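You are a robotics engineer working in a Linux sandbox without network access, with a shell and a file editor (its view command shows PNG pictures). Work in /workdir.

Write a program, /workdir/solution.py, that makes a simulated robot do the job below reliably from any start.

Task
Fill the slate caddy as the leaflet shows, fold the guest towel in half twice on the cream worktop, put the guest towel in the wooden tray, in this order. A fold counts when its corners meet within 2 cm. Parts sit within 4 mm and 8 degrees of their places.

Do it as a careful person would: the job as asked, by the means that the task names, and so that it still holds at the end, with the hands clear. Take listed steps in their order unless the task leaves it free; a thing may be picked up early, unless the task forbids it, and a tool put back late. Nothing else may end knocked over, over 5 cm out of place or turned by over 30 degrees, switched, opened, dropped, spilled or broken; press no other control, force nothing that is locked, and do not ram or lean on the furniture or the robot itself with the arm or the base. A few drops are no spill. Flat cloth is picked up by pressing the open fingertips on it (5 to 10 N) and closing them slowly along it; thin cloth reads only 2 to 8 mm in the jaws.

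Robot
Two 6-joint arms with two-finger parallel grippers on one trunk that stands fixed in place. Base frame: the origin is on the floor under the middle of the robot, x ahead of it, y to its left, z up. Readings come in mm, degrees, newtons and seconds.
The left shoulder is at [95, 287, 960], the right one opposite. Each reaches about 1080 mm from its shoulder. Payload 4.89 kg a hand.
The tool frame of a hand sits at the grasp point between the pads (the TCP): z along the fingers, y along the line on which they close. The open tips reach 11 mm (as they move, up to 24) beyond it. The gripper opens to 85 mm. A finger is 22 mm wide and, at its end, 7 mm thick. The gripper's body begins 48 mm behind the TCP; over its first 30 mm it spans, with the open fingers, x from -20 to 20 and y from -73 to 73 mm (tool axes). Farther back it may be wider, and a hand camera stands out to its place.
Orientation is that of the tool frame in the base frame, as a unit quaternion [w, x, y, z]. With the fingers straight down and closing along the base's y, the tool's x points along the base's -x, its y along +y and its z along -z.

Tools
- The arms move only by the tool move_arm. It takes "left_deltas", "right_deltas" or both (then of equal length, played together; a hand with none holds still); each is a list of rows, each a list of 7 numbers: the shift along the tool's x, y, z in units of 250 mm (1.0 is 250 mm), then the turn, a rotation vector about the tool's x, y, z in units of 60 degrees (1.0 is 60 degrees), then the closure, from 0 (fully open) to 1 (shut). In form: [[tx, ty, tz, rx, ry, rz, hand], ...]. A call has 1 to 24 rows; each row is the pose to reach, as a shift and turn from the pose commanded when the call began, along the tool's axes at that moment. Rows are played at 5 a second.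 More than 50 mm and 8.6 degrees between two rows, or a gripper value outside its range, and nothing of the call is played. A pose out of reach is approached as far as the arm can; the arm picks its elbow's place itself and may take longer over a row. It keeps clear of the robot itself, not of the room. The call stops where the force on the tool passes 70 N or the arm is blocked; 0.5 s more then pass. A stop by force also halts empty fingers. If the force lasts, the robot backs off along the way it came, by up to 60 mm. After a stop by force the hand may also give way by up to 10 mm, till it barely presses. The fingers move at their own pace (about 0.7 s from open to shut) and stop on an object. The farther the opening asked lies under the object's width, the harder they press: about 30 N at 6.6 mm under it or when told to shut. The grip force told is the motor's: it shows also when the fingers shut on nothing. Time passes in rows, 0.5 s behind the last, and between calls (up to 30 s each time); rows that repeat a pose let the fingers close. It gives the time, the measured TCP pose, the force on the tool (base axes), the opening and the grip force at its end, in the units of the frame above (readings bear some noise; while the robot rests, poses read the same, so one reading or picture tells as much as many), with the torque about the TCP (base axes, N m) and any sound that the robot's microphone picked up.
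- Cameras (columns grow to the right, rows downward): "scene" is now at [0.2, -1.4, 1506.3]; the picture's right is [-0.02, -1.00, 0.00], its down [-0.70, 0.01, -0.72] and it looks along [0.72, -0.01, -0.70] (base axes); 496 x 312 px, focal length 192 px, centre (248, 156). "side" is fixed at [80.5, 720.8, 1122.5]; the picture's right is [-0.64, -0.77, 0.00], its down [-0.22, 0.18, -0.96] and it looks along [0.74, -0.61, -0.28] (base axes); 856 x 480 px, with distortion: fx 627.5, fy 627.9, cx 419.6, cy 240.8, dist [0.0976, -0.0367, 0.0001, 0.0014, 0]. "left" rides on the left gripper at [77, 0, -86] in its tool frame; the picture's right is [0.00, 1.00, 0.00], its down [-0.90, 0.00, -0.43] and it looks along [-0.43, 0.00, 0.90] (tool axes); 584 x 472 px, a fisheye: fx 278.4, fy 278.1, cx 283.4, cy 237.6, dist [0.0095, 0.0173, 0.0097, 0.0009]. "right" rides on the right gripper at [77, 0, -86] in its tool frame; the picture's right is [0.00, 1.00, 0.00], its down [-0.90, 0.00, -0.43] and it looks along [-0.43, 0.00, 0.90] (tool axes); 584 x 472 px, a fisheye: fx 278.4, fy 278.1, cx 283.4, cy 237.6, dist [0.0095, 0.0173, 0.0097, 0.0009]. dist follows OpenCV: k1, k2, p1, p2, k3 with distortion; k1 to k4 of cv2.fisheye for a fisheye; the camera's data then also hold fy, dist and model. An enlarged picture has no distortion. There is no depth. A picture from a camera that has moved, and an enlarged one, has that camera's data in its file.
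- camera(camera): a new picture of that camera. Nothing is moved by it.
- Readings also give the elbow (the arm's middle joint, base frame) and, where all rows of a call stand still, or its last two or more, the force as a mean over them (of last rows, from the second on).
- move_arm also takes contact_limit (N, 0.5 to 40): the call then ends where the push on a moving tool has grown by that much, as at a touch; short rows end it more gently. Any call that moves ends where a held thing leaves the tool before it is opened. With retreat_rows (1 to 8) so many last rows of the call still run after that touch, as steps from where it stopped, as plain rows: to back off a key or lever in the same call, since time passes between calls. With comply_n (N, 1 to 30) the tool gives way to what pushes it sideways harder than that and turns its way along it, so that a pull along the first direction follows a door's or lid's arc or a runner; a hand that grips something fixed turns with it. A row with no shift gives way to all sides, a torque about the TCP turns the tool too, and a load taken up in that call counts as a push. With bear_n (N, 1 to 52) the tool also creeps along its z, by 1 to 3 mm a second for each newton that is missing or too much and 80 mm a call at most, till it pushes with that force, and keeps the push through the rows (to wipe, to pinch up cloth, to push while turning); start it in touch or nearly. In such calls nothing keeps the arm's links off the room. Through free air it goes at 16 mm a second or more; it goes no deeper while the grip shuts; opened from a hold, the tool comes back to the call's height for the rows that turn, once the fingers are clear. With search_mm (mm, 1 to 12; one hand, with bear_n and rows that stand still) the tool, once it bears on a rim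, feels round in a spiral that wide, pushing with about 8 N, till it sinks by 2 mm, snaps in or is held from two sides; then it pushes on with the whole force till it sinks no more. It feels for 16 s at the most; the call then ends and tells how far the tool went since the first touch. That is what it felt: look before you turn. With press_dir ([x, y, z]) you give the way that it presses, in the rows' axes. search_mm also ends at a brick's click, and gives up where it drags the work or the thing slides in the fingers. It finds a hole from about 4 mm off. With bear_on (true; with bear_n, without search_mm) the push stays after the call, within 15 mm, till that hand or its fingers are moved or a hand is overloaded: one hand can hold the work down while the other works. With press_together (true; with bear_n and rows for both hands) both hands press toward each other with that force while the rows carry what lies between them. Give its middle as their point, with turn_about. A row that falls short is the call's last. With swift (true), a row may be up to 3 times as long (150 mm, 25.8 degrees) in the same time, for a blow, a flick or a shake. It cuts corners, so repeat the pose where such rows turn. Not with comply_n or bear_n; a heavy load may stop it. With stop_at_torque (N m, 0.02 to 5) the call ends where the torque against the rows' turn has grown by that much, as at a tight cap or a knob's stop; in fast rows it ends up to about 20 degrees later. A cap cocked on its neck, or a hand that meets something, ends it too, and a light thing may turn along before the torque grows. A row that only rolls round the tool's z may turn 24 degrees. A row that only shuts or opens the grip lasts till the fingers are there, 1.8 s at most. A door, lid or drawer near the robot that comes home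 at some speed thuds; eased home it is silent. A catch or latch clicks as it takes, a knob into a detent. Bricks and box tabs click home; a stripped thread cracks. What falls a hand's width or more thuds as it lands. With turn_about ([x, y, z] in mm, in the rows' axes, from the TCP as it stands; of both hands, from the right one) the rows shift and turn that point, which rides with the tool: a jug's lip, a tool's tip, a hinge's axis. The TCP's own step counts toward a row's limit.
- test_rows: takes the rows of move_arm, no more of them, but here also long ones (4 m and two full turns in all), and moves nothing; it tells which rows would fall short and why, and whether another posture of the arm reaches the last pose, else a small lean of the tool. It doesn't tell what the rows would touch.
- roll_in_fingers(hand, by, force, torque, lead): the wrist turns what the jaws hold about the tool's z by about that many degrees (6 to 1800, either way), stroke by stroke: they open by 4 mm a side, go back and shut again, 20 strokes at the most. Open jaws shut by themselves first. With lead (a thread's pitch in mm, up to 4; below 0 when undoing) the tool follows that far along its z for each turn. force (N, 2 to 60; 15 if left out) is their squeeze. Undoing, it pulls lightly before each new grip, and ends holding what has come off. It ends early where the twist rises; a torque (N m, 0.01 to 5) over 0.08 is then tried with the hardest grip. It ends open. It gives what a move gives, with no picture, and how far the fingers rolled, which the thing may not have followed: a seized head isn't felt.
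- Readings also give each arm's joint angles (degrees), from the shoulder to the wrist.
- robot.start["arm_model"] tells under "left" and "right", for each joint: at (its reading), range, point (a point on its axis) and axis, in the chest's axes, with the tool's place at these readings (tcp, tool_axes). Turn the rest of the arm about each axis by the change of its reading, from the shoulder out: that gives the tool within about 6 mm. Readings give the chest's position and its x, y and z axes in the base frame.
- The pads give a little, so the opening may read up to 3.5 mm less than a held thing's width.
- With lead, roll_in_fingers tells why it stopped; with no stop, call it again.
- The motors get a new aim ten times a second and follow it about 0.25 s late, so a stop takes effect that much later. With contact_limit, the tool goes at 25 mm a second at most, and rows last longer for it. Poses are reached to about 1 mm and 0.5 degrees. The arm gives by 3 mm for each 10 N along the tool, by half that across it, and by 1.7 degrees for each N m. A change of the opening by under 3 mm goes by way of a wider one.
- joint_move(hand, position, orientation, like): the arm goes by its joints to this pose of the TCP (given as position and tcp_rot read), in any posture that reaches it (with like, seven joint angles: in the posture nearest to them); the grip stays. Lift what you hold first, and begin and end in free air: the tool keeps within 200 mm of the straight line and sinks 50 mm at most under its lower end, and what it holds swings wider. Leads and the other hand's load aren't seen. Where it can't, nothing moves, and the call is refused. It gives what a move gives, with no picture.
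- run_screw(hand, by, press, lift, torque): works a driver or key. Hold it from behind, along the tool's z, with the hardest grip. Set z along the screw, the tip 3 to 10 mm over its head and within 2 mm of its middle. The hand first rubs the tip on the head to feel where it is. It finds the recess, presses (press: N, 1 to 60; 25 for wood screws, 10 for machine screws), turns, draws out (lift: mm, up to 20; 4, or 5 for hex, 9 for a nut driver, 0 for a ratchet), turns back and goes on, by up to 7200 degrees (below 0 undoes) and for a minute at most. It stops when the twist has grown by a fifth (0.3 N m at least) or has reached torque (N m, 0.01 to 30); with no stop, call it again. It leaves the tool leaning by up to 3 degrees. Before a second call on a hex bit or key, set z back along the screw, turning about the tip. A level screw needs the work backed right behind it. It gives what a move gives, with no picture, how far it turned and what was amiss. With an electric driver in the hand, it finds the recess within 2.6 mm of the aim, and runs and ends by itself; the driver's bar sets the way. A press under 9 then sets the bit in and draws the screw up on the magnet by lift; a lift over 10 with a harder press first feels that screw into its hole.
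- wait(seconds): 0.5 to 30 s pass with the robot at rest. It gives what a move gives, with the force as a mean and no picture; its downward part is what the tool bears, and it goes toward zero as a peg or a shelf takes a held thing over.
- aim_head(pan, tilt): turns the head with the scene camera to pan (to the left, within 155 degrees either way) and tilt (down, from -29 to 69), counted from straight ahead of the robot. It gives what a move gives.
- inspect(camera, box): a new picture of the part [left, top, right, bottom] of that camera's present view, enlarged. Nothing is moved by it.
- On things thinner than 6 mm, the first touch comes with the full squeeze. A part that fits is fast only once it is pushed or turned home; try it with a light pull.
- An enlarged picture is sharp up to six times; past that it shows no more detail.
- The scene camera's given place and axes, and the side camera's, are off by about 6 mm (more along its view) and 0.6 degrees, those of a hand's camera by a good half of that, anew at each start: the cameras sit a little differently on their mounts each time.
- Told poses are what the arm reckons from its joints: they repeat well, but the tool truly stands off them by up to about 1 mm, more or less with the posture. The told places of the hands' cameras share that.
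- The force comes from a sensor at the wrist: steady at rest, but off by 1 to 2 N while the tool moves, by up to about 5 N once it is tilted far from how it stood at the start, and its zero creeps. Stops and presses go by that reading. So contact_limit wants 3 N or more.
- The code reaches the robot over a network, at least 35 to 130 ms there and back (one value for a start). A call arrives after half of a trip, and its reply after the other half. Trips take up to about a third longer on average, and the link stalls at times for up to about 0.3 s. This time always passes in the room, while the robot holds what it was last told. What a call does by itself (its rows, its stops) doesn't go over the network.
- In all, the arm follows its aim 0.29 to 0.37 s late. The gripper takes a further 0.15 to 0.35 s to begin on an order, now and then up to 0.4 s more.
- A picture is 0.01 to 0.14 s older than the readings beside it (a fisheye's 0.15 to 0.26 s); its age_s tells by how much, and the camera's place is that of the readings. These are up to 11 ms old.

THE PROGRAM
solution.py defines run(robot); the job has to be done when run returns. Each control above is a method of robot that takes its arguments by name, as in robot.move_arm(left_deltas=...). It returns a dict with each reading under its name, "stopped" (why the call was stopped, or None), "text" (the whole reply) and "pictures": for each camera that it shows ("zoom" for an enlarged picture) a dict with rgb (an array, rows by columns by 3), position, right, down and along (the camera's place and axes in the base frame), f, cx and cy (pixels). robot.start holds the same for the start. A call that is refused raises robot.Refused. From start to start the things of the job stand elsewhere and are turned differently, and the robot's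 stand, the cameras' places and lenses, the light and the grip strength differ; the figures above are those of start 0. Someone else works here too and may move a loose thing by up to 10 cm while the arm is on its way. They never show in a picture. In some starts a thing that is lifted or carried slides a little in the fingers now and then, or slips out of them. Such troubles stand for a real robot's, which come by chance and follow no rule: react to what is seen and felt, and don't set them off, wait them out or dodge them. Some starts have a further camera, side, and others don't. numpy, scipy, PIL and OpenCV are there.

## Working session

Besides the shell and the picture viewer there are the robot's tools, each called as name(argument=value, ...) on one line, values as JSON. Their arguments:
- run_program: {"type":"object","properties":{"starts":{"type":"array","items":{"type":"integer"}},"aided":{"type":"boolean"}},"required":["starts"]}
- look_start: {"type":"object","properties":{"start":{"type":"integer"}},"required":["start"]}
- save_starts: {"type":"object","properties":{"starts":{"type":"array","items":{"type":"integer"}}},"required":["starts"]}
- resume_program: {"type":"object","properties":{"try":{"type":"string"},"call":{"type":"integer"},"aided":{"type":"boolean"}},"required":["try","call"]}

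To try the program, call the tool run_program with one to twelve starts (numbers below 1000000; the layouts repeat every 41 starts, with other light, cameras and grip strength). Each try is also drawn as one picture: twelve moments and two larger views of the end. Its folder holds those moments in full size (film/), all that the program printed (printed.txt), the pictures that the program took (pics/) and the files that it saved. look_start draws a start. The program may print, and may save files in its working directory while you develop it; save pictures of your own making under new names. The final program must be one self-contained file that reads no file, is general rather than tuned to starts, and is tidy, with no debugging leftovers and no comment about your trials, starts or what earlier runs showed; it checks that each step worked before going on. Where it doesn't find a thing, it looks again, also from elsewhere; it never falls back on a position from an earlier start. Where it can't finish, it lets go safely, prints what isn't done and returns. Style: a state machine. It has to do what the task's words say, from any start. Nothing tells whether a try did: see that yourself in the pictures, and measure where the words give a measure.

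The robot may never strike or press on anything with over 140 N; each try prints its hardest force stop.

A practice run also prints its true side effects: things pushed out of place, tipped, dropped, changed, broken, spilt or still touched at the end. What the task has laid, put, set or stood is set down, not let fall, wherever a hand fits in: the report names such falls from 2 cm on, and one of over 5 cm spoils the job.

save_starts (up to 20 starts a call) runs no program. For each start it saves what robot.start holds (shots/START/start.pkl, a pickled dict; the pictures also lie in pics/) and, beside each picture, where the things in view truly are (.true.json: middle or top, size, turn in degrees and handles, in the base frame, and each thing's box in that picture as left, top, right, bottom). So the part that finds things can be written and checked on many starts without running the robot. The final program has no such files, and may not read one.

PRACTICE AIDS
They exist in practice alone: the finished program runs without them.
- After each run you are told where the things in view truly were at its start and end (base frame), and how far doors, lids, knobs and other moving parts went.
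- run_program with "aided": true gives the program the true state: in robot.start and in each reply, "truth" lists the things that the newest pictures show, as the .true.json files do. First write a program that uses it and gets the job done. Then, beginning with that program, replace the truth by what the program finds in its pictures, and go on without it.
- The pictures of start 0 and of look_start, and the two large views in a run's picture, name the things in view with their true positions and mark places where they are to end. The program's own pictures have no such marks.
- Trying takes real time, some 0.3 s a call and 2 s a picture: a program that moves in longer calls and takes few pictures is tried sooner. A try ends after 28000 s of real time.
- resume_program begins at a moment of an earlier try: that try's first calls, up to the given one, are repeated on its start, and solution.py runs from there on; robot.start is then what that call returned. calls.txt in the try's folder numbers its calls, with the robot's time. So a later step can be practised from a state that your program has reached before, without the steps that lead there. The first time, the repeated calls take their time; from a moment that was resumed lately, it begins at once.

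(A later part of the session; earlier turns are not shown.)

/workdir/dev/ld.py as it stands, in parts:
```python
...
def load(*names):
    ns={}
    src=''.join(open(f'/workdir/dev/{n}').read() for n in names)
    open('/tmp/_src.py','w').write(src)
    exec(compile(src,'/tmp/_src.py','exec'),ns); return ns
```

```bash
cd /workdir; cat dev/i_fold.py dev/i_job.py dev/x_log.py dev/r_towel.py dev/r_all.py dev/mk.sh
```

```text
# ----------------------------------------------------------------------------
# States: folding the towel and putting it in the tray
# ----------------------------------------------------------------------------

HALF_LENGTH, HALF_WIDTH = 200.0, 138.0
OVERHANG = 23.0


class Sheet:
    """The folded towel as the head sees it: the four straight edges of its outline, and where they meet."""

    def __init__(self, view, bottom, top):
        low, high = (lying_outline(view, z).flat for z in (bottom + 2, top))
        away = heading(wrap(cv2.minAreaRect(low.astype(np.float32))[2], 90))
        edges = {}
        for name, out in (("near", -away), ("far", away), ("left", across(away)), ("right", -across(away))):
            flat = high if name == "far" else low
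            depth, along = flat @ out, flat @ across(out)
            points = flat[(depth > depth.mean()) & (np.abs(along - (along.max() + along.min()) / 2) < 0.36 * np.ptp(along))]
            edges[name] = straight_line(points)
        self.corners = {hand: crossing(edges["near"], edges[hand]) for hand in HANDS}
        self.far_corners = {hand: crossing(edges["far"], edges[hand]) for hand in HANDS}
        self.near = np.mean(list(self.corners.values()), axis=0)
        self.along = unit(self.corners["left"] - self.corners["right"])
        self.away = -across(self.along)
        self.widths = np.array([dist(*corners.values()) for corners in (self.corners, self.far_corners)])
        self.lengths = np.array([dist(self.corners[hand], self.far_corners[hand]) for hand in HANDS])
        self.roughness = max(scatter for _, _, scatter in edges.values())

    @property
    def skew(self):
        return bearing(self.away)


class Folding(Spreading):
    """The towel is folded with its corners over the worktop's front edge, where level fingers can clamp them."""

    hems = sheet = None
    refolds = 0

    def see_sheet(self, floor=TABLE_Z):
        """Finds the folded towel, wherever it lies, and measures it in a closer view."""
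        middle = lying_outline(self.overlook(), floor).points.mean(axis=0)
        view = self.eyes.zoom(middle, 480)
        S.keep('sheet%d'%self.folds,view); S.tw('sheet') #dev
        self.sheet = sheet = Sheet(view, floor, floor + 15 * self.folds)
        note('sheet',list(sheet.corners.values()),list(sheet.far_corners.values()),'w',sheet.widths,'l',sheet.lengths,'skew',sheet.skew,'rough',sheet.roughness) #dev
        return sheet

    def examine_towel(self):
        """Goes on from as far as the towel has been folded."""
        return self.check_fold if self.folds else self.pick_towel

    def fold_anew(self):
        self.folds, self.refolds = 0, self.refolds + 1
        return self.pull_towel_out

    def sweep(self, *places, **options):
        """Moves both hands with the towel between them; a place holds an x and y for each hand, and a height."""
        self.move({hand: [self.spread_pose(hand, at(xy[hand], z)) for xy, z in places] for hand in HANDS}, **options)
        if not self.has_cloth(*HANDS):
            raise Trouble("the towel slipped from the fingers")

    def abreast(self, x):
        return {hand: (self.front + x, self.arms.aim[hand].p[1]) for hand in HANDS}

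    def lay_towel(self):
        """Draws the towel's lower half out on the worktop and finds its two corners."""
        self.sweep((self.abreast(10), SPREAD_Z), step=12, hold=5)
        self.sweep(*[(self.abreast(x), z) for x, z in ((20, 1160), (100, 1135), (160, 1100), (265, 985))], step=22, hold=3)
        view = self.eyes.zoom(np.array([self.front + 60, self.fold_y, TABLE_Z]), 480)
        S.keep('laid',view); S.tw('laid') #dev
        outline = lying_outline(view, TABLE_Z + 2)
        corners = {hand: outline.corner_near(self.abreast(35)[hand], 60) for hand in HANDS}
        note('hems',[c and (c.p,c.angle) for c in corners.values()]) #dev
        if None in corners.values() or abs(dist(*(corner.p for corner in corners.values())) - TOWEL_WIDTH) > 14:
            return self.stretch_towel
        self.hems = {hand: corner.p[:2] for hand, corner in corners.items()}
        return self.fold_lengthwise

    def fold_lengthwise(self):
        """Brings the held corners back onto the lying ones. Let go, a corner falls over by what the fingers held."""
        shift = np.mean([self.hems[hand][1] + INWARD[hand] * self.ears[hand][0] - self.arms.aim[hand].p[1] for hand in HANDS])
        ends = {hand: np.array([self.hems[hand][0] + 26 + self.ears[hand][1], self.arms.aim[hand].p[1] + shift])
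                for hand in HANDS}
        self.sweep(*[({hand: end + (x, 0) for hand, end in ends.items()}, z)
                     for x, z in ((195, 960), (105, 890), (35, 820), (0, 783))], step=22, hold=2)
        S.snap(); S.tw('held down') #dev
        self.set_gap(40, *HANDS)
        self.move({hand: self.arms.aim[hand].moved([-20, 0, 45]) for hand in HANDS}, step=15)
        self.folds = 1
        return self.check_fold

    def is_neat(self, sheet):
        """Whether the outline is that of the towel folded so many times; corners that are apart make it larger or askew."""
        width = TOWEL_WIDTH + 5 if self.folds == 1 else HALF_WIDTH
        return max(abs(sheet.widths - width)) < 25 and max(abs(sheet.lengths - HALF_LENGTH)) < 25 and sheet.roughness < 6

    def misplacement(self, sheet):
        """How far the towel's near left corner is from its place before the worktop's edge."""
        return np.array([self.front - OVERHANG, self.fold_y + TOWEL_WIDTH / 2]) - sheet.corners["left"]

    def check_fold(self):
        sheet = self.see_sheet()
        if not self.is_neat(sheet):
            return self.fold_anew
        x, y = self.misplacement(sheet)
        if self.folds == 1 and -3 < x < 10 and abs(y) < 20 and abs(sheet.skew) < 1.5:
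            return self.fold_across
        if self.folds == 2 and -6 < x < 16 and abs(y) < 40 and abs(sheet.skew) < 10:
            return self.stow_towel
        return self.slide_towel

    def slide_towel(self):
        """Presses open fingers on the folded towel and slides it square to the worktop's edge, its corners over it."""
        sheet = self.sheet
        spot = sheet.near + 100 * sheet.away
        hand = min(HANDS, key=lambda hand: dist(spot, ARM_BASE[hand][:2]))
        pose = within_reach(hand, Pose(at(spot, 795), sheet.skew))
        self.travel({hand: pose})
        self.arms.move({hand: pose.lifted(TABLE_Z + 5)}, contact_limit=5)
        shift = sheet.corners["left"] + self.misplacement(sheet) + (100, -sheet.widths[0] / 2) - spot
        now = self.arms.aim[hand]
        goal = now.moved(at(shift + 4 * unit(shift), 0)).but(yaw=0)
        self.move({hand: goal}, step=12, rows=3, hold=1, bear_n=6, press_dir=(now.R.T @ -UP).tolist())
        S.st('slid') #dev
        self.move({hand: self.arms.aim[hand].moved(UP * 40)}, step=20)
        return self.check_fold

    def fold_ways(self, near, far, corner, edge):
        """The arcs on which the two hands take the right edge over onto the left one, which runs from this corner."""
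        sheet = self.sheet
        starts = (np.array([self.front - 28, sheet.corners["right"][1] + 14]),
                  sheet.corners["right"] + 183 * sheet.away + 33 * sheet.along)
        ends = (starts[0] + corner - sheet.corners["right"] - (0, 28), corner + 168 * edge - 66 * across(edge))
        ways = {near: [], far: []}
        for angle in (0, 20, 45, 70, 90, 110, 135, 160, 180):
            (cos, sin), share = heading(angle), angle / 180
            clamp, pinch = (start + (end - start) * (1 - cos) / 2 for start, end in zip(starts, ends))
            ways[near].append(Pose(at(clamp, TABLE_Z + 3 + 100 * sin + 23 * share), angle - 90, (86, 0), 0))
            ways[far].append(within_reach(far, Pose(at(pinch, TABLE_Z + 35 + 80 * sin + 16 * share), 0, (0, 3), 0)))
        return ways

    def fold_across(self):
        """One hand clamps the two right corners, the other pinches the first fold's end, and both turn the half over."""
        arms, corner, edge = self.arms, self.sheet.corners["left"], self.sheet.away
        near, far = max((HANDS, HANDS[::-1]), key=lambda hands: min(
            clearance(*poses) for poses in zip(*map(self.fold_ways(*hands, corner, edge).get, HANDS))))
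        ways = self.fold_ways(near, far, corner, edge)
        note('near',near,[clearance(*poses) for poses in zip(*map(ways.get, HANDS))]) #dev
        if not self.clamp(near, ways[near][0].but(gap=44)):
            return self.check_fold
        drift = at(18 * self.sheet.along, 0)
        pinch = ways[far][0].but(gap=44).moved(-drift)
        self.travel({far: pinch.lifted(790)})
        self.pinch(far, pinch, 10, 5, drift)
        if not self.has_cloth(*HANDS):
            return self.put_towel_down
        self.move({hand: way[1:5] for hand, way in ways.items()}, step=20, hold=2)
        view = self.eyes.zoom(at(corner + (80, -80), TABLE_Z), 480)
        S.st('top'); S.keep('top',view); S.tw('top') #dev
        seen = lying_outline(view, TABLE_Z + 2).corner_near(corner, 30, 150)
        note('lying corner',corner,seen and (seen.p,seen.edges,seen.lengths)) #dev
        if seen:
            ways = self.fold_ways(near, far, seen.p[:2], max(seen.edges, key=lambda edge: edge[0])[:2])
        self.move({hand: way[5:] for hand, way in ways.items()}, step=20, hold=2)
        S.st('down'); S.keep('down',self.eyes.zoom(np.array([self.front + 80, self.fold_y, TABLE_Z]), 480)); S.tw('down') #dev
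        self.folds = 2
        self.set_gap(36, far)
        self.move({far: [arms.aim[far].moved(shift) for shift in ((0, 12, 15), (0, 22, 60), (0, 22, 140))]}, step=25)
        self.park(far)
        self.move({near: arms.aim[near].moved(UP * 6).but(gap=22)}, rows=2)
        return self.check_fold

    def clamp(self, hand, pose):
        """Brings level fingers from the front round the corners that overhang. Returns whether they hold them all."""
        before = within_reach(hand, pose.backed(45))
        self.travel({hand: READY[hand].but(gap=pose.gap)})
        self.move({hand: [within_reach(hand, before.lifted(880)), before]})
        if self.arms.move({hand: pose}, contact_limit=8):
            note('clamp touched') #dev
            self.move({hand: self.arms.aim[hand].backed(3)})
        self.set_gap(0, hand)
        S.st('clamp') #dev
        if self.arms.width(hand) > 3.2 * self.folds:
            return True
        self.set_gap(pose.gap, hand)
        return False

    def over_tray(self, x, z):
        """The right hand's pose so far along the tray, with the towel that it holds in line with the tray."""
        angle = wrap(bearing(self.tray.R[:, 0]), 180)
        p = self.tray.p[:2] + x * heading(angle) + 42 * across(heading(angle))
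        return within_reach("right", Pose(at(p, z), 90 + angle, 78 * heading(angle), 0), spare=0.0)

    def stow_towel(self):
        """Clamps the four corners and lifts the towel with level fingers, so that its layers do not shift."""
        pose = Pose([self.front - 28, self.sheet.corners["left"][1] - 20, TABLE_Z + 10], 90, (86, 0), 60)
        if not self.clamp("right", pose):
            return self.check_fold
        pose = pose.but(lean=(78, 0), gap=0)
        self.move({"right": [pose.moved(shift) for shift in ((5, 0, 40), (45, 0, 120), (130, 0, 190), (170, 0, 235))]},
                  step=20)
        return self.carry_towel

    def carry_towel(self):
        """Takes the towel over the tray, and makes sure that the tray is still there."""
        start = self.arms.aim["right"]
        track([self.eyes.zoom(self.tray.p, 700)], self.tray, self.things())
        self.move({"right": self.over_tray(100, 985)}, step=25, hold=4)
        view, before = self.eyes.zoom(self.tray.p, 700), self.tray.p
        trust = track([view], self.tray, self.things())
        note('tray',trust,dist(before,self.tray.p),S.err(self.tray),self.arms.width('right')); S.keep('over',view) #dev
        if not self.has_cloth("right"):
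            return self.put_towel_down
        if dist(before, self.tray.p) > 10:
            self.move({"right": start}, step=25)
            return self.carry_towel
        return self.lay_in_tray

    def lay_in_tray(self):
        """Lays the towel down from its far end on."""
        way = ((85, 945), (45, 910), (-40, 850), (-90, 810), (-103, 793))
        self.move({"right": [self.over_tray(x, z) for x, z in way]}, step=15, hold=2)
        S.st('in'); S.keep('in',self.eyes.zoom(self.tray.p, 480)); S.tw('in') #dev
        self.set_gap(28, "right")
        return self.check_tray

    def check_tray(self):
        sheet = self.see_sheet(TABLE_Z + Tray.FLOOR)
        corners = [at(p, TABLE_Z) for p in (*sheet.corners.values(), *sheet.far_corners.values())]
        note('in tray',self.tray.size[:2] / 2-np.abs(self.tray.own(corners)[:, :2]).max(axis=0)) #dev
        self.stowed = self.is_neat(sheet) and np.all(np.abs(self.tray.own(corners)[:, :2]) < self.tray.size[:2] / 2 + 12)
        return self.check_caddy if self.stowed else self.fold_anew

    def put_towel_down(self):
        """Frees the hands: a towel that hangs is laid out, and one that lies is let go."""
        if any(self.has_cloth(hand) and self.arms.aim[hand].p[2] > 880 for hand in HANDS):
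            return self.drop_towel
        self.set_gap(44, *HANDS)
        for hand in sorted(HANDS, key=lambda hand: self.arms.aim[hand].level):
            self.park(hand)
        return self.examine_towel


# ----------------------------------------------------------------------------
# The state machine
# ----------------------------------------------------------------------------

MOST_VISITS = {"survey": 4, "take_stock": 15, "pick_towel": 10, "pull_towel_out": 8, "seek_flap": 24, "lay_towel": 9,
               "check_fold": 20, "carry_towel": 8, "check_caddy": 6, "recover": 12}


class Job(Folding):
    """Each state is a method that does one step, checks it and returns the next state."""

    def run(self):
        state, visits = self.survey, Counter()
        state = S.first(self, state) #dev
        while state:
            name = state.__name__
            if S.enter(self, name): return #dev
            visits[name] += 1
            if visits[name] > MOST_VISITS.get(name, 30):
                self.give_up()
                return
            try:
                state = state()
            except Exception as trouble:
                note('EXC',traceback.format_exc()[-500:]) #dev
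                print(f"{name}: {trouble}")
                state = self.recover

    def recover(self):
        for hand in HANDS:
            self.arms.resync(hand)
        if not self.surveyed:
            return self.survey
        return self.recover_part if self.part else self.put_towel_down

    def give_up(self):
        """Puts down what is held, takes the hands away and tells what is not done."""
        try:
            if self.part and self.grip and self.arms.aim[FILLER].gap == 0 and self.holding():
                self.stand_part()
            elif self.surveyed and self.put_towel_down() == self.drop_towel:
                self.drop_towel()
            self.park()
        except Exception as trouble:
            print(f"The hands could not be cleared: {trouble}")
        undone = [f"the {part.name} is not in the caddy" for part in self.parts if part not in self.seated]
        undone += ["the towel is not folded twice"] * (self.folds < 2) + ["the towel is not in the tray"] * (not self.stowed)
        print("Not done: " + ("; ".join(undone) or "the last check of the caddy") + ".")


def run(robot):
    Job(robot).run()

import time, pickle, builtins, traceback
_LOG=open('log.txt','a')
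def _f(v):
    if isinstance(v,(float,np.floating)): return f'{v:.2f}' if abs(v)<10 else f'{v:.1f}'
    if isinstance(v,(np.ndarray,list,tuple)): return '['+' '.join(_f(x) for x in v)+']'
    return str(v)
def note(*a): builtins.print(f"[{S.n} {S.r['t']:.0f}s]",*map(_f,a),file=_LOG,flush=True)
TN={'caddy':'slate caddy','tray':'wooden tray','soap':'guest soap'}
class Spy:
    def __init__(s,robot):
        s._r=robot; s.start=robot.start; s.Refused=robot.Refused; s.truth={}; s._note(robot.start); s.n=0; s.t0=time.time(); s.k=0; s.last=None
    def _note(s,r):
        for t in r.get('truth') or []: s.truth[t['name']]=t
        if 'left_position' in r: s.r=r
        return r
    def __getattr__(s,k):
        f=getattr(s._r,k)
        def g(**a):
            r=s._note(f(**a)); s.n+=1
            if r.get('stopped') and 'changed by as much' not in r['stopped']: note('  STOP',r['stopped'][:200])
            if 'ound' in r.get('text','') and 'sound' in r: note('  SOUND',r.get('sound'))
            return r
        return g
    def err(s,t):
        T=t.name!='tray' and s.truth.get(TN.get(t.name,t.name)) or s.truth.get('mini '+t.name)
        if t.p is None: return 'none'
        if not T: return '@'+_f(t.middle)+('' if t.standing else ' lying')
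        return 'e'+_f(t.middle-T['centre']+[0,0,-0.5*(t.size[2]%2 and isinstance(t,Bottle))])+('' if isinstance(t,Bottle) else f" y{wrap(bearing(t.R[:,1])-T['yaw'],180):.1f}")+(f" TILT{T['tilt']}" if T['tilt'] else '')+('' if t.standing else ' lying')
    def keep(s,tag,v,yes=True):
        if not yes: return
        s.k+=1
        d={k:x for k,x in vars(v).items() if k in('rgb','told_origin','told_axes','focal','middle','fisheye','size','area')}
        pickle.dump(dict(tag=tag,view=d,error=v.camera.error,white=v.camera.white,screens=[(x.p,x.radii) for x in v.screens],truth=dict(s.truth),n=s.n,
            aim={h:vars(s.job.arms.measured(h)) for h in HANDS},things={t.name:(t.p,t.R) for t in s.job.things()}),open(f'v{s.k:03d}.pkl','wb'))
    def first(s,J,state): return state if s.start.get('t',1)<0.01 else restore(J)
    def enter(s,J,name):
        note('STATE',name); snapshot(J,name)
        return name in STOP or s.r['t']>T_MAX
    def own(s): return np.array(s.truth['guest towel']['own_corners']) if 'guest towel' in s.truth else np.zeros((4,3))
    def st(s,tag=''):
        r=s.r; note(tag,*[f"{h[0]} {np.round(r[h+'_position']).astype(int).tolist()} F{r[h+'_force']} w{r[h+'_grip_width']}" for h in HANDS])
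    def tw(s,tag=''):
        if 'guest towel' not in s.truth: return
        t=s.truth['guest towel']; note('    towel',tag,np.array(t['own_corners']).astype(int).tolist(),'open',t['lies_open'],'top',t['top_z'])
    def snap(s):
        if s.truth: s.camera(camera='scene')
    def near(s,p,R=np.eye(3)):
        C=s.own(); k=np.argmin(np.linalg.norm(C-p,axis=1)); return f"c{k}"+_f(np.round((C[k]-p)@R).astype(int))
    def nb(s,J,view,corners):
        H=J.arms.aim[J.holder]; C=s.own(); k=np.argmin(np.linalg.norm(C-H.p,axis=1)); B=C[3-k]; d=B-H.p
        e=[np.linalg.norm(np.cross(unit(c.p-view.origin),B-view.origin)) for c in corners]
        note(f'  look yaw {H.yaw:.0f} holds c{k}@{dist(C[k],H.p):.0f} B r{np.hypot(*d[:2]):.0f} az{bearing(d):.0f} dz{d[2]:.0f}',*[f"{'B' if x<15 else 'x'}(e{x:.0f} d{H.p[2]-c.p[2]:.0f} a{c.angle:.0f} s{np.degrees(np.arcsin(c.edges[:,2].min())):.0f})" for x,c in zip(e,corners)])
def _plain(v):
    if isinstance(v,Thing): return ('T',v.name)
    if isinstance(v,(Pose,Grip,Flap,Sheet)): return ('O',type(v).__name__,{k:_plain(x) for k,x in vars(v).items()})
    if isinstance(v,dict): return ('D',{k:_plain(x) for k,x in v.items()})
    if isinstance(v,list): return ('L',[_plain(x) for x in v])
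    if callable(v): return ('M',v.__name__)
    return ('V',v)
def _unplain(J,v,T):
    k=v[0]
    if k=='T': return T[v[1]]
    if k=='O':
        c=globals()[v[1]]; o=c.__new__(c); vars(o).update({a:_unplain(J,x,T) for a,x in v[2].items()}); return o
    if k=='D': return {a:_unplain(J,x,T) for a,x in v[1].items()}
    if k=='L': return [_unplain(J,x,T) for x in v[1]]
    if k=='M': return getattr(J,v[1])
    return v[1]
def snapshot(J,name):
    d=dict(state=name,n=S.n,t=S.r['t'],pos=[S.r[h+'_position'] for h in HANDS],truth=S.truth,
        attrs={k:_plain(v) for k,v in vars(J).items() if k not in('robot','arms','eyes') and not callable(v)},aim=_plain(J.arms.aim),
        things={t.name:(t.p,t.R) for t in (J.caddy,J.tray,J.leaflet,J.worktop,*J.parts)},
        cams={k:(c.error,c.white) for k,c in J.eyes.cameras.items()},area=J.eyes.area)
    pickle.dump(d,open(f'snap_{S.n:04d}.pkl','wb'))
def restore(J):
    import glob
    J.arms.wait(0.5); r=S.r; pos=np.array([r[h+'_position'] for h in HANDS]); best=None
    for f in glob.glob('/workdir/runs/*/snap_*.pkl'):
        d=pickle.load(open(f,'rb')); e=np.abs(pos-d['pos']).sum()+abs(r['t']-0.7-d['t'])
        if best is None or e<best[0]: best=(e,f,d)
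    e,f,d=best; S.n=d['n']+1; S.truth=d['truth']; note('RESUME',f,e,d['state'])
    T={t.name:t for t in (J.caddy,J.tray,J.leaflet,J.worktop,*J.parts)}
    for n,(p,R) in d['things'].items(): T[n].p,T[n].R=p,R
    for k,v in d['attrs'].items(): setattr(J,k,_unplain(J,v,T))
    for k,(e,w) in d['cams'].items(): J.eyes.cameras[k].error,J.eyes.cameras[k].white=e,w
    J.eyes.area=d['area']; J.arms.aim=_unplain(J,d['aim'],T)
    if J.seated: J.settle_seated()
    J.eyes.wide=J.eyes.view('scene',S.camera(camera='scene')['pictures']['scene'])
    return getattr(J,d['state'])

STOP=('check_caddy',); T_MAX=620
def run(robot):
    global S
    S=Spy(robot); J=Job(S); S.job=J
    J.choose_part=J.pick_towel; J.read_leaflet=J.note_parts=lambda v:None; Job.part=None
    J.run(); note('end',time.time()-S.t0)

STOP=(); T_MAX=1100
def run(robot):
    global S
    S=Spy(robot); J=Job(S); S.job=J
    J.run(); note('end',time.time()-S.t0)
#!/bin/bash
# mk.sh runner [extra...]: development build
cd /workdir/dev; cat a_base.py b_view.py c_shapes.py d_find.py f_grip.py g_caddy.py $(ls h_*.py i_*.py 2>/dev/null) x_log.py "$@" > ../solution.py; python3 -m py_compile ../solution.py && wc -l ../solution.py
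```

```bash
cd /workdir; cat dev/g_caddy.py
```

```text
# ----------------------------------------------------------------------------
# States: surveying the worktop and filling the caddy
# ----------------------------------------------------------------------------

PARK = {"left": Pose([300, 740, 1060], 50), "right": Pose([330, -660, 1060], -30)}
READY = {"left": Pose([540, 300, 1060]), "right": Pose([540, -300, 1060])}
FILLER = "left"


class Scene:
    """What is known of the things, and the means to learn more and to move."""

    def __init__(self, robot):
        self.robot, self.arms = robot, Arms(robot)
        self.eyes = Eyes(robot, self.arms)
        self.caddy, self.tray, self.leaflet, self.worktop = Caddy(), Tray(), Leaflet(), Worktop()
        self.parts = [Thing("dental kit", (18, 30, 85), 0.5), Thing("soap", (24, 46, 60), 1.5),
                      *map(Bottle, ("shower gel", "lotion", "conditioner", "shampoo"))]
        self.seated = []
        self.cloth = np.zeros((1, 3))
        self.surveyed, self.folds, self.stowed = False, 0, False

    def things(self, *but):
        """The rigid things whose places are known."""
        return [thing for thing in (self.caddy, self.tray, self.leaflet, *self.parts)
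                if thing.p is not None and thing not in but]

    def seat(self, part):
        """Where the part's foot belongs."""
        return self.caddy.world(self.caddy.seat(self.parts.index(part)))

    def settle_seated(self):
        self.caddy.fill({self.parts.index(part): part for part in self.seated})
        for part in self.seated:
            part.p, part.R = self.seat(part), self.caddy.R

    def track_caddy(self, views):
        """Seeks the caddy in views that show most of it."""
        trust = track(views, self.caddy, self.things(*self.seated))
        self.settle_seated()
        note('track caddy',trust,S.err(self.caddy)) #dev
        return trust > SURE

    def follow_caddy(self, view):
        """Measures the caddy in a close view. Returns whether it is still about where it was."""
        before = self.caddy.p, self.caddy.R
        trust = follow([view], self.caddy, self.things(*self.seated), least=0.1)
        note(' caddy',trust,'moved',dist(before[0],self.caddy.p),S.err(self.caddy)) #dev
        if trust < 0.88:
            self.caddy.p, self.caddy.R = before
        self.settle_seated()
        return trust >= 0.88

    def travel(self, goals, z=TRAVEL_Z, **options):
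        """Moves hands to their goals over the tops of the things, and lets them come to rest."""
        ways = {}
        for hand, goal in goals.items():
            now = self.arms.aim[hand]
            ways[hand] = [within_reach(hand, pose.lifted(max(pose.p[2], z))) for pose in (now, goal)] + [goal]
        stopped = self.arms.move(ways, hold=2, **options)
        if stopped:
            raise Trouble(stopped)

    def park(self, *hands):
        """Takes the hands out of the head's view; one that lies level first backs off and rights itself."""
        for hand in hands or HANDS:
            now = self.arms.aim[hand]
            if now.level:
                way = [within_reach(hand, now.backed(45).lifted(max(z, now.backed(45).p[2]))) for z in (0, 880)]
                self.arms.move({hand: way + [READY[hand].but(gap=now.gap)]}, step=30)
        self.travel({hand: PARK[hand].but(gap=self.arms.aim[hand].gap) for hand in hands or HANDS}, z=1000)


class Survey(Scene):
    def overlook(self):
        """Looks over the whole worktop with the head and finds the caddy and the tray again. Returns the view."""
        self.park()
        view = self.eyes.worktop()
        S.keep('stock',view) #dev
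        track([view], self.tray, self.things())
        if not self.track_caddy([view]):
            self.look_around(self.caddy)
            self.settle_seated()
            self.park()
        return view

    def survey(self):
        """Finds the caddy and the tray with the head."""
        self.park()
        self.eyes.aim_head(pan=0, tilt=42)
        view = self.eyes.worktop()
        self.eyes.area = worktop_area(view)
        for thing in (self.caddy, self.tray):
            trust = find([view], thing, self.things())
            note('coarse',thing.name,trust,S.err(thing)) #dev
            if trust < 0.35:
                thing.p = None
                self.look_around(thing)
        return self.calibrate_hands

    def look_around(self, thing):
        """Seeks a thing with the hands' cameras, from one place after another."""
        for hand, x, y, yaw in (("left", 760, 480, 0), ("left", 760, 220, 0), ("right", 760, -60, 0),
                                ("right", 760, -360, 0), ("left", 800, 330, 70), ("left", 800, 400, -70)):
            self.park(*(other for other in HANDS if other != hand))
            self.travel({hand: within_reach(hand, Pose([x, y, 1000], yaw))})
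            before = thing.p, thing.R
            trust = find([self.eyes.hand(hand)], thing, self.things())
            note('look_around',thing.name,trust,S.err(thing)) #dev
            if trust > SURE:
                return
            thing.p, thing.R = before
        thing.p = None
        raise Trouble(f"the {thing.name} is nowhere to be seen")

    def calibrate_hands(self):
        """Learns how each hand's camera sits from several views of the caddy or the tray."""
        targets = {"left": self.caddy, "right": self.tray}
        views = {hand: [] for hand in HANDS}
        for dx, dy, z, yaw in ((-10, 0, 1000, 0), (-20, -30, 910, -80), (-10, 0, 930, 0), (-20, 30, 910, 80)):
            self.travel({hand: within_reach(hand, Pose(at(thing.middle[:2] + (dx, dy), z), yaw))
                         for hand, thing in targets.items()}, z=z)
            for hand, thing in targets.items():
                views[hand].append(self.eyes.hand(hand))
                if len(views[hand]) == 1:
                    find(views[hand], thing, self.things())
        for hand, thing in targets.items():
            camera, slide = self.eyes.cameras[hand], slider(thing)

            def place(x):
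                slide(x[:3])
                camera.error = x[3:]

            _, matches = fit([(view, thing) for view in views[hand]], place, [4, 4, 1] + [4] * 3 + [0.4] * 3,
                          (12, 7, 4, 2, 1.5, 1.5))
            note('cal',hand,camera.error,[m.support() for m in matches],S.err(thing)) #dev
            if min(match.support() for match in matches) < LIKELY:
                camera.error = np.zeros(6)
                return self.survey
        self.measure_front(views["left"][:1] + views["right"])
        return self.calibrate_head

    def measure_front(self, views):
        """Finds the worktop's front edge, which shows against the floor from above."""
        def support(x):
            self.worktop.put_front(x)
            return sum(Match(view, self.worktop, 1.5).support() for view in views)

        rough = max(np.arange(-25.0, 60.0, 1.5) + self.eyes.area[0, 0], key=support)
        fit([(view, self.worktop) for view in views], lambda x: self.worktop.put_front(rough + x[0]), [3.0], (2, 1.5))
        self.eyes.area = np.array([[self.worktop.front, self.eyes.area[0, 1]], self.eyes.area[1]])
        note('front',self.worktop.front) #dev

    def calibrate_head(self):
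        """Learns how the head's camera sits from what the hands have measured."""
        self.park()
        view, camera = self.eyes.worktop(), self.eyes.cameras["scene"]
        known = (self.caddy, self.tray)
        places = [(thing.p, thing.R) for thing in known]
        for thing in known:
            find([view], thing, [], thing.R[:, 0])
        seen = view.project(np.vstack([thing.world(thing.inside()) for thing in known]))
        for thing, place in zip(known, places):
            thing.p, thing.R = place
        points, spread = np.vstack([thing.world(thing.inside()) for thing in known]), np.repeat([7.0, 0.6], 3)

        def misfit(x):
            camera.error = x
            return np.r_[(view.project(points) - seen).ravel() / 4, x / spread]

        rough = least_squares(misfit, np.zeros(6)).x
        _, matches = fit([(view, thing) for thing in (*known, self.worktop)],
                      lambda x: setattr(camera, "error", rough + x), spread, (6, 4, 2, 1.5, 1.5))
        note('cal head',camera.error,[m.support() for m in matches]) #dev
        if min(match.support() for match in matches[:2]) < LIKELY:
            camera.error = np.zeros(6)
            return self.survey
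        self.read_leaflet(view)
        self.note_parts(view)
        self.surveyed = True
        return self.choose_part

    def read_leaflet(self, view):
        """Puts the bottles in the order that the leaflet's strip shows, counted from the slots."""
        if find([view], self.leaflet, self.things()) < 0.4:
            self.look_around(self.leaflet)
        close = self.eyes.zoom(self.leaflet.world(self.leaflet.on_sheet(-60, 80)), 420)
        trust = track([close], self.leaflet, self.things())
        around = 7.5 * heading(np.arange(0, 360, 20))
        rings = [self.leaflet.world(self.leaflet.on_sheet(y + around[0], 50.5 + around[1])) for y in Leaflet.RINGS]
        tints = [unit(close.sample(close.project(points), close.tints)[:, :2].mean(axis=0)) for points in rings]
        self.parts[2:] = max(permutations(self.parts[2:]), key=lambda order: sum(
            unit(TINTS[part.name]) @ tint for part, tint in zip(order, tints)))
        note('leaflet',trust,S.err(self.leaflet),[p.name for p in self.parts[2:]],[unit(TINTS[p.name])@t for p,t in zip(self.parts[2:],tints)]) #dev

    def note_parts(self, view):
        """Updates the places of the cloth and of the parts that are not in the caddy; the pale soap comes last."""
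        for pixels in patches(view.coloured("towel") & view.work_area)[:1]:
            self.cloth = view.on_level(pixels[::20], TABLE_Z + 15)
        for part in sorted(self.parts, key=lambda part: part.name == "soap"):
            if part not in self.seated:
                trust = track([view], part, self.things())
                note(' part',part.name,trust,S.err(part)) #dev
                if trust < LIKELY:
                    part.p = None


class Filling(Survey):
    RIM = 20.0
    grip = axes = spot = None

    @property
    def part(self):
        """The part whose turn it is."""
        return next((part for part in self.parts if part not in self.seated), None)

    def take_stock(self):
        self.note_parts(self.overlook())
        return self.choose_part

    def choose_part(self):
        if self.part is None:
            return self.check_caddy
        if self.part.p is None:
            self.look_around(self.part)
        return self.pick_part

    def plan(self):
        """Chooses a grip that takes the part to its seat or, failing that, to a spot from which to take it anew."""
        part, others = self.part, self.things(self.part)
        cost, self.grip, axes = plan_grip(FILLER, part, self.seat(part), like_axes(part, self.caddy.R), others)
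        if self.grip is None:
            spot, ways = self.free_spot()
            cost, self.grip, axes = min((plan_grip(FILLER, part, spot, ways, others, flat) for flat in (False, True)),
                                        key=lambda plan: plan[0])
            note('via spot',spot) #dev
        if self.grip is None:
            raise Trouble(f"there is no way to take the {part.name}")
        pose = self.grip.hand_pose(FILLER, part.p, axes)
        note('plan',part.name,cost,'lean',pose.lean,'yaw',pose.yaw) #dev
        return pose

    def free_spot(self):
        """A spot on the bare worktop, in easy reach and far from the things, and the ways to stand there."""
        (front, _), (_, left) = self.eyes.area
        spots = np.mgrid[front + 70:840:15, 50:left - 80:15, TABLE_Z:TABLE_Z + 1].reshape(3, -1).T
        room = np.min([thing.room(spots) for thing in self.things(self.part)]
                      + [cdist(spots, self.cloth).min(axis=1)], axis=0)
        spot = spots[np.argmax(np.minimum(room, 110) - 0.05 * np.abs(spots[:, 0] - 740))]
        return spot, [spin(outward(FILLER, spot) + yaw) for yaw in range(0, 360, 30)]

    def hover(self):
        """Brings the hand over the part till a picture from there shows it in place. Returns the pose to grip it."""
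        part = self.part
        for _ in range(4):
            self.travel({FILLER: self.plan().moved(UP * HOVER)})
            view, planned = self.eyes.hand(FILLER), part.middle
            trust = track([view], part, self.things())
            note('hover',trust,'moved',dist(part.middle,planned),S.err(part)); S.keep('hover '+part.name,view,trust<0.85 or dist(part.middle,planned)>10) #dev
            if trust < LIKELY:
                break
            if dist(part.middle, planned) < 10:
                pose, now = self.plan(), self.arms.aim[FILLER]
                if dist(pose.p[:2], now.p[:2]) < 10 and abs(pose.yaw - now.yaw) < 35:
                    return pose
        part.p = None
        return None

    def pick_part(self):
        arms, pose = self.arms, self.hover()
        if pose is None:
            return self.take_stock
        arms.move({FILLER: [pose.moved(UP * 70), pose.moved(UP * 58)]})
        if arms.move({FILLER: pose}, contact_limit=4):
            note('pick touched',arms.aim[FILLER].p-pose.p,S.err(self.part)) #dev
            arms.move({FILLER: pose.moved(UP * HOVER)})
            return self.take_stock
        arms.move({FILLER: pose.but(gap=0)})
        note('closed',arms.width(FILLER),arms.force(FILLER),'off',arms.aim[FILLER].p-pose.p,S.err(self.part)) #dev
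        if not self.holding():
            arms.move({FILLER: pose})
            arms.move({FILLER: pose.moved(UP * HOVER)})
            return self.take_stock
        stopped = arms.move({FILLER: [pose.but(gap=0).moved(UP * rise) for rise in (8, HOVER)]}, step=30, hold=1)
        return self.carry_part if self.holding() and not stopped else self.recover_part

    def holding(self):
        return -5 < self.arms.width(FILLER) - self.grip.width < 2.5

    def carried_to(self, p, R):
        return self.grip.hand_pose(FILLER, p, R).but(gap=0)

    def over_seat(self, height):
        return self.carried_to(self.seat(self.part) + UP * height, self.caddy.R @ self.axes)

    def height_over_seat(self):
        self.grip.carry(self.part, self.arms.measured(FILLER))
        return self.part.p[2] - self.seat(self.part)[2]

    def carry_part(self):
        """Takes the held part over its seat, if the grip allows it to go in."""
        part = self.part
        _, R = best_axes(FILLER, self.grip, self.seat(part), like_axes(part, self.caddy.R), self.things(part))
        if R is None:
            return self.stand_part
        self.axes = self.caddy.R.T @ R
        self.travel({FILLER: within_reach(FILLER, self.over_seat(100))})
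        return self.insert_part

    def check_grip(self, view, may_slide=True):
        """Measures how the part lies between the fingers, where it may have slid and turned."""
        part, grip, pose = self.part, self.grip, self.arms.measured(FILLER)
        p, R = grip.p, grip.R
        ways = np.array([np.cross([0, 1, 0], R[:, 2]), [0, 1, 0], R[:, 2]])

        def place(x):
            swing = turn([0, x[3], 0])
            grip.p, grip.R = swing @ (p + x[:3] @ ways), swing @ R
            grip.carry(part, pose)

        x, (match,) = refit([(view, part)], place, (2.0, 0.3, 0.001, 3.0), self.things())
        best = (match.snugness() + 0.08, match.support(), x)
        for slide in (-3.0, -8.0, -15.0) if may_slide else ():
            start = np.array([0, 0, slide, 0])
            x, (match,) = refit([(view, part)], lambda x: place(start + x), (3.0, 0.5, 4.0, 6.0), self.things())
            if slide + x[2] < -1.5 and match.snugness() > best[0]:
                best = (match.snugness(), match.support(), start + x)
        place(best[2])
        note(' in hand',best[2],best[1],best[0],'err',S.err(part)) #dev
        return best[1] > 0.5

    def line_up(self, may_slide=True):
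        """Measures the caddy and the held part. Returns the state that deals with what is amiss, or None."""
        if not self.holding():
            return self.recover_part
        self.grip.carry(self.part, self.arms.measured(FILLER))
        view = self.eyes.hand(FILLER)
        S.keep('insert '+self.part.name,view,True) #dev
        if not self.check_grip(view, may_slide):
            return self.stand_part
        return None if self.follow_caddy(view) else self.seek_caddy

    def seek_caddy(self):
        """Takes the held part out of the head's view and finds the caddy again."""
        (front, _), (_, left) = self.eyes.area
        now = self.arms.aim[FILLER]
        aside = Pose([front + 90, min(left - 70, 620), TRAVEL_Z], 0, (0, 0), now.gap)
        self.travel({FILLER: aside})
        self.grip.carry(self.part, self.arms.measured(FILLER))
        view = self.eyes.worktop()
        S.keep('seek caddy',view) #dev
        if not self.holding():
            return self.recover_part
        return self.carry_part if self.track_caddy([view]) else self.stand_part

    def insert_part(self):
        """Lines the part up by eye and lowers it; from the rim it lines it up anew, and at last it feels its way."""
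        arms = self.arms
        for height in (self.RIM + 14, self.RIM + 3):
            remedy = self.line_up()
            if remedy:
                return remedy
            arms.move({FILLER: self.over_seat(height)}, step=25, hold=2)
        for attempt in range(3):
            arms.move({FILLER: self.over_seat(-7)}, contact_limit=5)
            if attempt and self.height_over_seat() > 7:
                press = (arms.aim[FILLER].R.T @ -UP).tolist()
                arms.move({FILLER: arms.aim[FILLER]}, rows=3, bear_n=8, search_mm=4, press_dir=press)
            height = self.height_over_seat()
            note('down',self.part.p-self.seat(self.part),arms.force(FILLER),S.err(self.part)) #dev
            if height < 7 or not self.holding():
                return self.release_part
            on_rim = abs(height - self.RIM) < 6
            if on_rim:
                self.grip.p = self.grip.p + self.grip.R[:, 2] * (self.RIM - 0.3 - height)
            remedy = self.line_up(may_slide=not on_rim)
            arms.move({FILLER: arms.aim[FILLER].moved(UP * (self.RIM + 3 - min(height, self.RIM)))})
            if remedy:
                return remedy
            arms.move({FILLER: self.over_seat(self.RIM + 3)}, hold=2)
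        return self.stand_part

    def let_go(self):
        pose = self.arms.aim[FILLER].but(gap=min(self.grip.width + 14, FULL_OPENING))
        self.arms.move({FILLER: pose})
        self.arms.move({FILLER: pose.moved(UP * 45)}, step=30)
        self.arms.move({FILLER: within_reach(FILLER, pose.moved(UP * HOVER))}, hold=2)

    def is_seated(self, view, part):
        """Whether the view shows the part upright in its seat."""
        seat, R = self.seat(part), self.caddy.R

        def place(x):
            part.p, part.R = seat + x[:3], turn([x[3], x[4], 0]) @ R

        x, matches = refit([(view, part)], place, (0.5, 0.5, 3.0, 1.0, 1.0), self.things())
        note(' seated?',part.name,x,matches[0].support(),matches[0].share_in_view,likeness(view,part,self.things()),S.err(part)) #dev
        return (matches[0].support() > LIKELY and likeness(view, part, self.things()) > 0.25
                and np.linalg.norm(x[:3]) < 4.5 and np.hypot(*x[3:]) < 6)

    def confirm(self, part):
        """Looks at a seated part from close above, and strikes it off if it does not sit right."""
        view = self.eyes.hand(FILLER)
        S.keep('seated '+part.name,view,False) #dev
        self.follow_caddy(view)
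        if not self.is_seated(view, part):
            self.seated.remove(part)
            part.p = None
        self.settle_seated()
        return part in self.seated

    def release_part(self):
        part = self.part
        self.let_go()
        self.seated.append(part)
        self.settle_seated()
        return self.choose_part if self.confirm(part) else self.take_stock

    def stand_part(self):
        """Stands the part on a free spot, to take it anew."""
        part, (spot, ways) = self.part, self.free_spot()
        _, R = best_axes(FILLER, self.grip, spot, ways, self.things(part))
        if R is None:
            raise Trouble(f"there is no way to put the {part.name} down")
        self.travel({FILLER: self.carried_to(spot + UP * 60, R)})
        if not self.holding():
            return self.recover_part
        self.check_grip(self.eyes.hand(FILLER))
        self.arms.move({FILLER: self.carried_to(spot + UP * 35, R)})
        self.arms.move({FILLER: self.carried_to(spot - UP * 10, R)}, contact_limit=4)
        part.rest(spot[:2], R)
        self.let_go()
        return self.take_stock

    def recover_part(self):
        """Goes on after a mishap: with the part if it is still held, else by looking for it."""
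        self.arms.wait(1.0)
        now = self.arms.aim[FILLER]
        note('RECOVER',self.arms.width(FILLER),self.part and S.err(self.part)) #dev
        self.arms.move({FILLER: within_reach(FILLER, now.lifted(max(now.p[2], 880)))}, step=25)
        return self.carry_part if self.grip and self.holding() and now.gap == 0 else self.take_stock

    def check_caddy(self):
        """Checks each part with the head and, where that leaves a doubt, with the hand's camera."""
        view = self.overlook()
        for part in self.parts:
            good = self.is_seated(view, part)
            self.settle_seated()
            if not good:
                above = at(self.seat(part), 885)
                self.travel({FILLER: within_reach(FILLER, Pose(above, outward(FILLER, above)))})
                if not self.confirm(part):
                    return self.take_stock
        return None if self.stowed else self.examine_towel
```

```bash
cd /workdir; for s in 4 5 9 11 12 40; do echo == $s; grep -E "sheet|in tray|towel in|STATE (check_tray|fold_anew)" runs/031_start$s/log.txt | cut -c1-260 | head -24 | tail -8; done
```

```text
== 4
[164 283s]     towel sheet [[574 81 735] [571 79 743] [568 76 748] [569 74 762]] open 0.26 top 779.0
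[164 283s] sheet [[572.3 80.1] [558.7 -57.2]] [[761.0 79.4] [758.1 -64.5]] w [138.0 143.9] l [188.6 199.5] skew -5.66 rough 1.38
[174 310s]     towel in [[673 -273 790] [669 -275 793] [669 -279 796] [670 -280 798]] open 0.23 top 798.0
[175 312s] STATE check_tray
[181 320s]     towel sheet [[658 -289 751] [659 -286 759] [659 -285 766] [664 -281 779]] open 0.23 top 798.0
[181 320s] sheet [[647.6 -288.4] [747.2 -380.0]] [[848.3 -252.0] [872.5 -381.9]] w [135.4 132.1] l [203.9 125.3] skew 47.4 rough 19.9
[181 320s] in tray [21.8 10.9]
[181 320s] STATE fold_anew
== 5
[197 311s]     towel sheet [[579 139 736] [568 139 740] [567 125 755] [571 122 763]] open 0.26 top 785.0
[197 311s] sheet [[568.0 142.9] [552.6 2.47]] [[766.1 117.0] [749.9 -20.5]] w [141.3 138.5] l [199.8 198.6] skew -6.26 rough 1.93
[207 339s]     towel in [[681 -227 789] [669 -230 793] [670 -241 795] [673 -244 796]] open 0.24 top 803.0
[208 344s] STATE check_tray
[214 353s]     towel sheet [[659 -240 749] [653 -241 755] [657 -252 760] [661 -253 770]] open 0.25 top 791.0
[214 353s] sheet [[622.4 -244.6] [729.5 -342.6]] [[844.3 -202.1] [876.7 -359.1]] w [145.1 160.3] l [225.9 148.2] skew 47.5 rough 14.1
[214 353s] in tray [-12.8 12.9]
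[214 353s] STATE fold_anew
== 9
[156 260s]     towel sheet [[578 76 735] [570 79 740] [565 74 748] [578 70 766]] open 0.27 top 782.0
[156 260s] sheet [[566.2 78.0] [568.2 -66.1]] [[764.2 70.3] [753.6 -68.8]] w [144.1 139.5] l [198.2 185.5] skew 0.80 rough 3.05
[166 288s]     towel in [[677 -276 789] [671 -272 794] [667 -278 797] [680 -281 795]] open 0.25 top 804.0
[167 289s] STATE check_tray
[173 298s]     towel sheet [[657 -289 749] [656 -278 754] [647 -288 760] [657 -294 768]] open 0.26 top 792.0
[173 298s] sheet [[628.1 -285.3] [719.2 -395.9]] [[842.2 -249.4] [870.5 -394.6]] w [143.3 147.9] l [217.1 151.4] skew 39.5 rough 13.5
[173 298s] in tray [-7.17 -3.85]
[173 298s] STATE fold_anew
== 11
[330 563s]     towel sheet [[616 -28 750] [626 -29 759] [632 -22 742] [617 -21 745]] open 0.26 top 784.0
[330 563s] sheet [[618.1 -21.5] [618.4 -160.1]] [[818.1 -26.1] [804.4 -166.0]] w [138.6 140.6] l [200.1 186.2] skew 0.12 rough 2.10
[340 590s]     towel in [[718 -379 794] [727 -380 794] [733 -373 787] [719 -372 792]] open 0.23 top 801.0
[341 591s] STATE check_tray
[347 600s]     towel sheet [[711 -386 761] [719 -387 773] [723 -383 749] [712 -383 754]] open 0.23 top 790.0
[347 600s] sheet [[725.1 -377.1] [753.5 -498.3]] [[901.4 -350.4] [923.5 -484.0]] w [124.5 135.4] l [178.3 170.6] skew 13.2 rough 6.49
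[347 600s] in tray [24.5 -0.25]
[347 600s] STATE fold_anew
== 12
[178 302s]     towel sheet [[627 84 735] [622 84 743] [621 82 748] [620 76 763]] open 0.26 top 780.0
[178 302s] sheet [[622.9 84.7] [603.6 -54.6]] [[811.2 76.2] [804.6 -70.4]] w [140.6 146.8] l [188.5 201.6] skew -7.88 rough 1.58
[188 330s]     towel in [[728 -273 788] [723 -273 791] [722 -276 794] [722 -280 796]] open 0.25 top 800.0
[189 332s] STATE check_tray
[195 340s]     towel sheet [[710 -271 749] [710 -269 755] [702 -277 760] [702 -288 771]] open 0.27 top 783.0
[195 340s] sheet [[707.5 -274.6] [727.2 -413.7]] [[891.9 -254.3] [923.4 -395.5]] w [140.4 144.6] l [185.6 197.0] skew 8.07 rough 3.34
[195 340s] in tray [-12.9 1.81]
[195 340s] STATE fold_anew
== 40
[161 278s]     towel sheet [[576 133 735] [571 132 744] [569 130 750] [569 126 762]] open 0.26 top 779.0
[161 278s] sheet [[573.0 133.5] [554.0 -4.65]] [[759.1 126.2] [756.0 -20.5]] w [139.5 146.8] l [186.3 202.6] skew -7.80 rough 1.50
[171 308s]     towel in [[676 -224 789] [673 -225 792] [669 -228 795] [671 -231 797]] open 0.25 top 801.0
[172 310s] STATE check_tray
[178 318s]     towel sheet [[658 -227 749] [658 -226 755] [652 -230 761] [655 -236 770]] open 0.26 top 783.0
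[178 318s] sheet [[636.8 -229.7] [706.6 -346.4]] [[842.7 -203.9] [875.1 -350.2]] w [136.0 149.8] l [207.5 168.6] skew 30.9 rough 15.1
[178 318s] in tray [-13.0 11.1]
[178 318s] STATE fold_anew
```

```bash
cd /workdir; cat dev/tags.py; ls runs/031_start4 | head -30; cat > /tmp/intray.py <<'E'
import sys,glob,pickle,cv2,numpy as np
ims=[]
for s in (4,5,9,11,12,40):
    fs=sorted(glob.glob(f'/workdir/runs/031_start{s}/v*.pkl'))
    seen=False; row=[]
    for f in fs:
        d=pickle.load(open(f,'rb'))
        if d['tag']=='in' and not seen: seen=True; row.append(d['view']['rgb'])
        elif seen and d['tag']=='sheet2': row.append(d['view']['rgb']); break
    ims+= [cv2.resize(r,(496,312)) for r in row]
rows=[np.hstack(ims[i:i+4]) for i in range(0,len(ims),4)]
cv2.imwrite('/workdir/out/m.png',np.vstack(rows)[...,::-1])
E
python3 /tmp/intray.py
```

```text
# tags.py run[,run..] tag[,tag..] cols width [crop]: montage of kept views
from vv import *
ims=[]; cols,w=int(sys.argv[3]),int(sys.argv[4]); crop=float(sys.argv[5]) if len(sys.argv)>5 else 1
for r in sys.argv[1].split(','):
  for dd in sorted(glob.glob(f'/workdir/runs/{r}')):
    for f in sorted(glob.glob(dd+'/v*.pkl')):
        d=pickle.load(open(f,'rb'))
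        if d['tag'] in sys.argv[2].split(','):
            im=d['view']['rgb']; m=int(im.shape[1]*(1-crop)/2); im=im[:,m:im.shape[1]-m]
            im=cv2.resize(im,(w,int(w*312/496/crop)),interpolation=cv2.INTER_CUBIC); im=np.clip(im*(215/np.percentile(im,95)),0,255).astype(np.uint8)
            cv2.putText(im,dd.split('start')[-1]+' '+d['tag'],(3,14),0,0.5,(255,0,0),1,cv2.LINE_AA); ims.append(im)
ims+=[ims[0]*0]*(-len(ims)%cols)
cv2.imwrite('/workdir/out/m.png',np.vstack([np.hstack(ims[i:i+cols]) for i in range(0,len(ims),cols)])[...,::-1]); print(len(ims))
calls.txt
film
film.png
log.txt
pics
printed.txt
snap_0000.pkl
snap_0006.pkl
snap_0018.pkl
snap_0022.pkl
snap_0032.pkl
snap_0033.pkl
snap_0067.pkl
snap_0071.pkl
snap_0076.pkl
snap_0111.pkl
snap_0115.pkl
snap_0121.pkl
snap_0124.pkl
snap_0128.pkl
snap_0134.pkl
snap_0138.pkl
snap_0143.pkl
snap_0158.pkl
snap_0164.pkl
snap_0169.pkl
snap_0172.pkl
snap_0175.pkl
snap_0181.pkl
snap_0190.pkl
```

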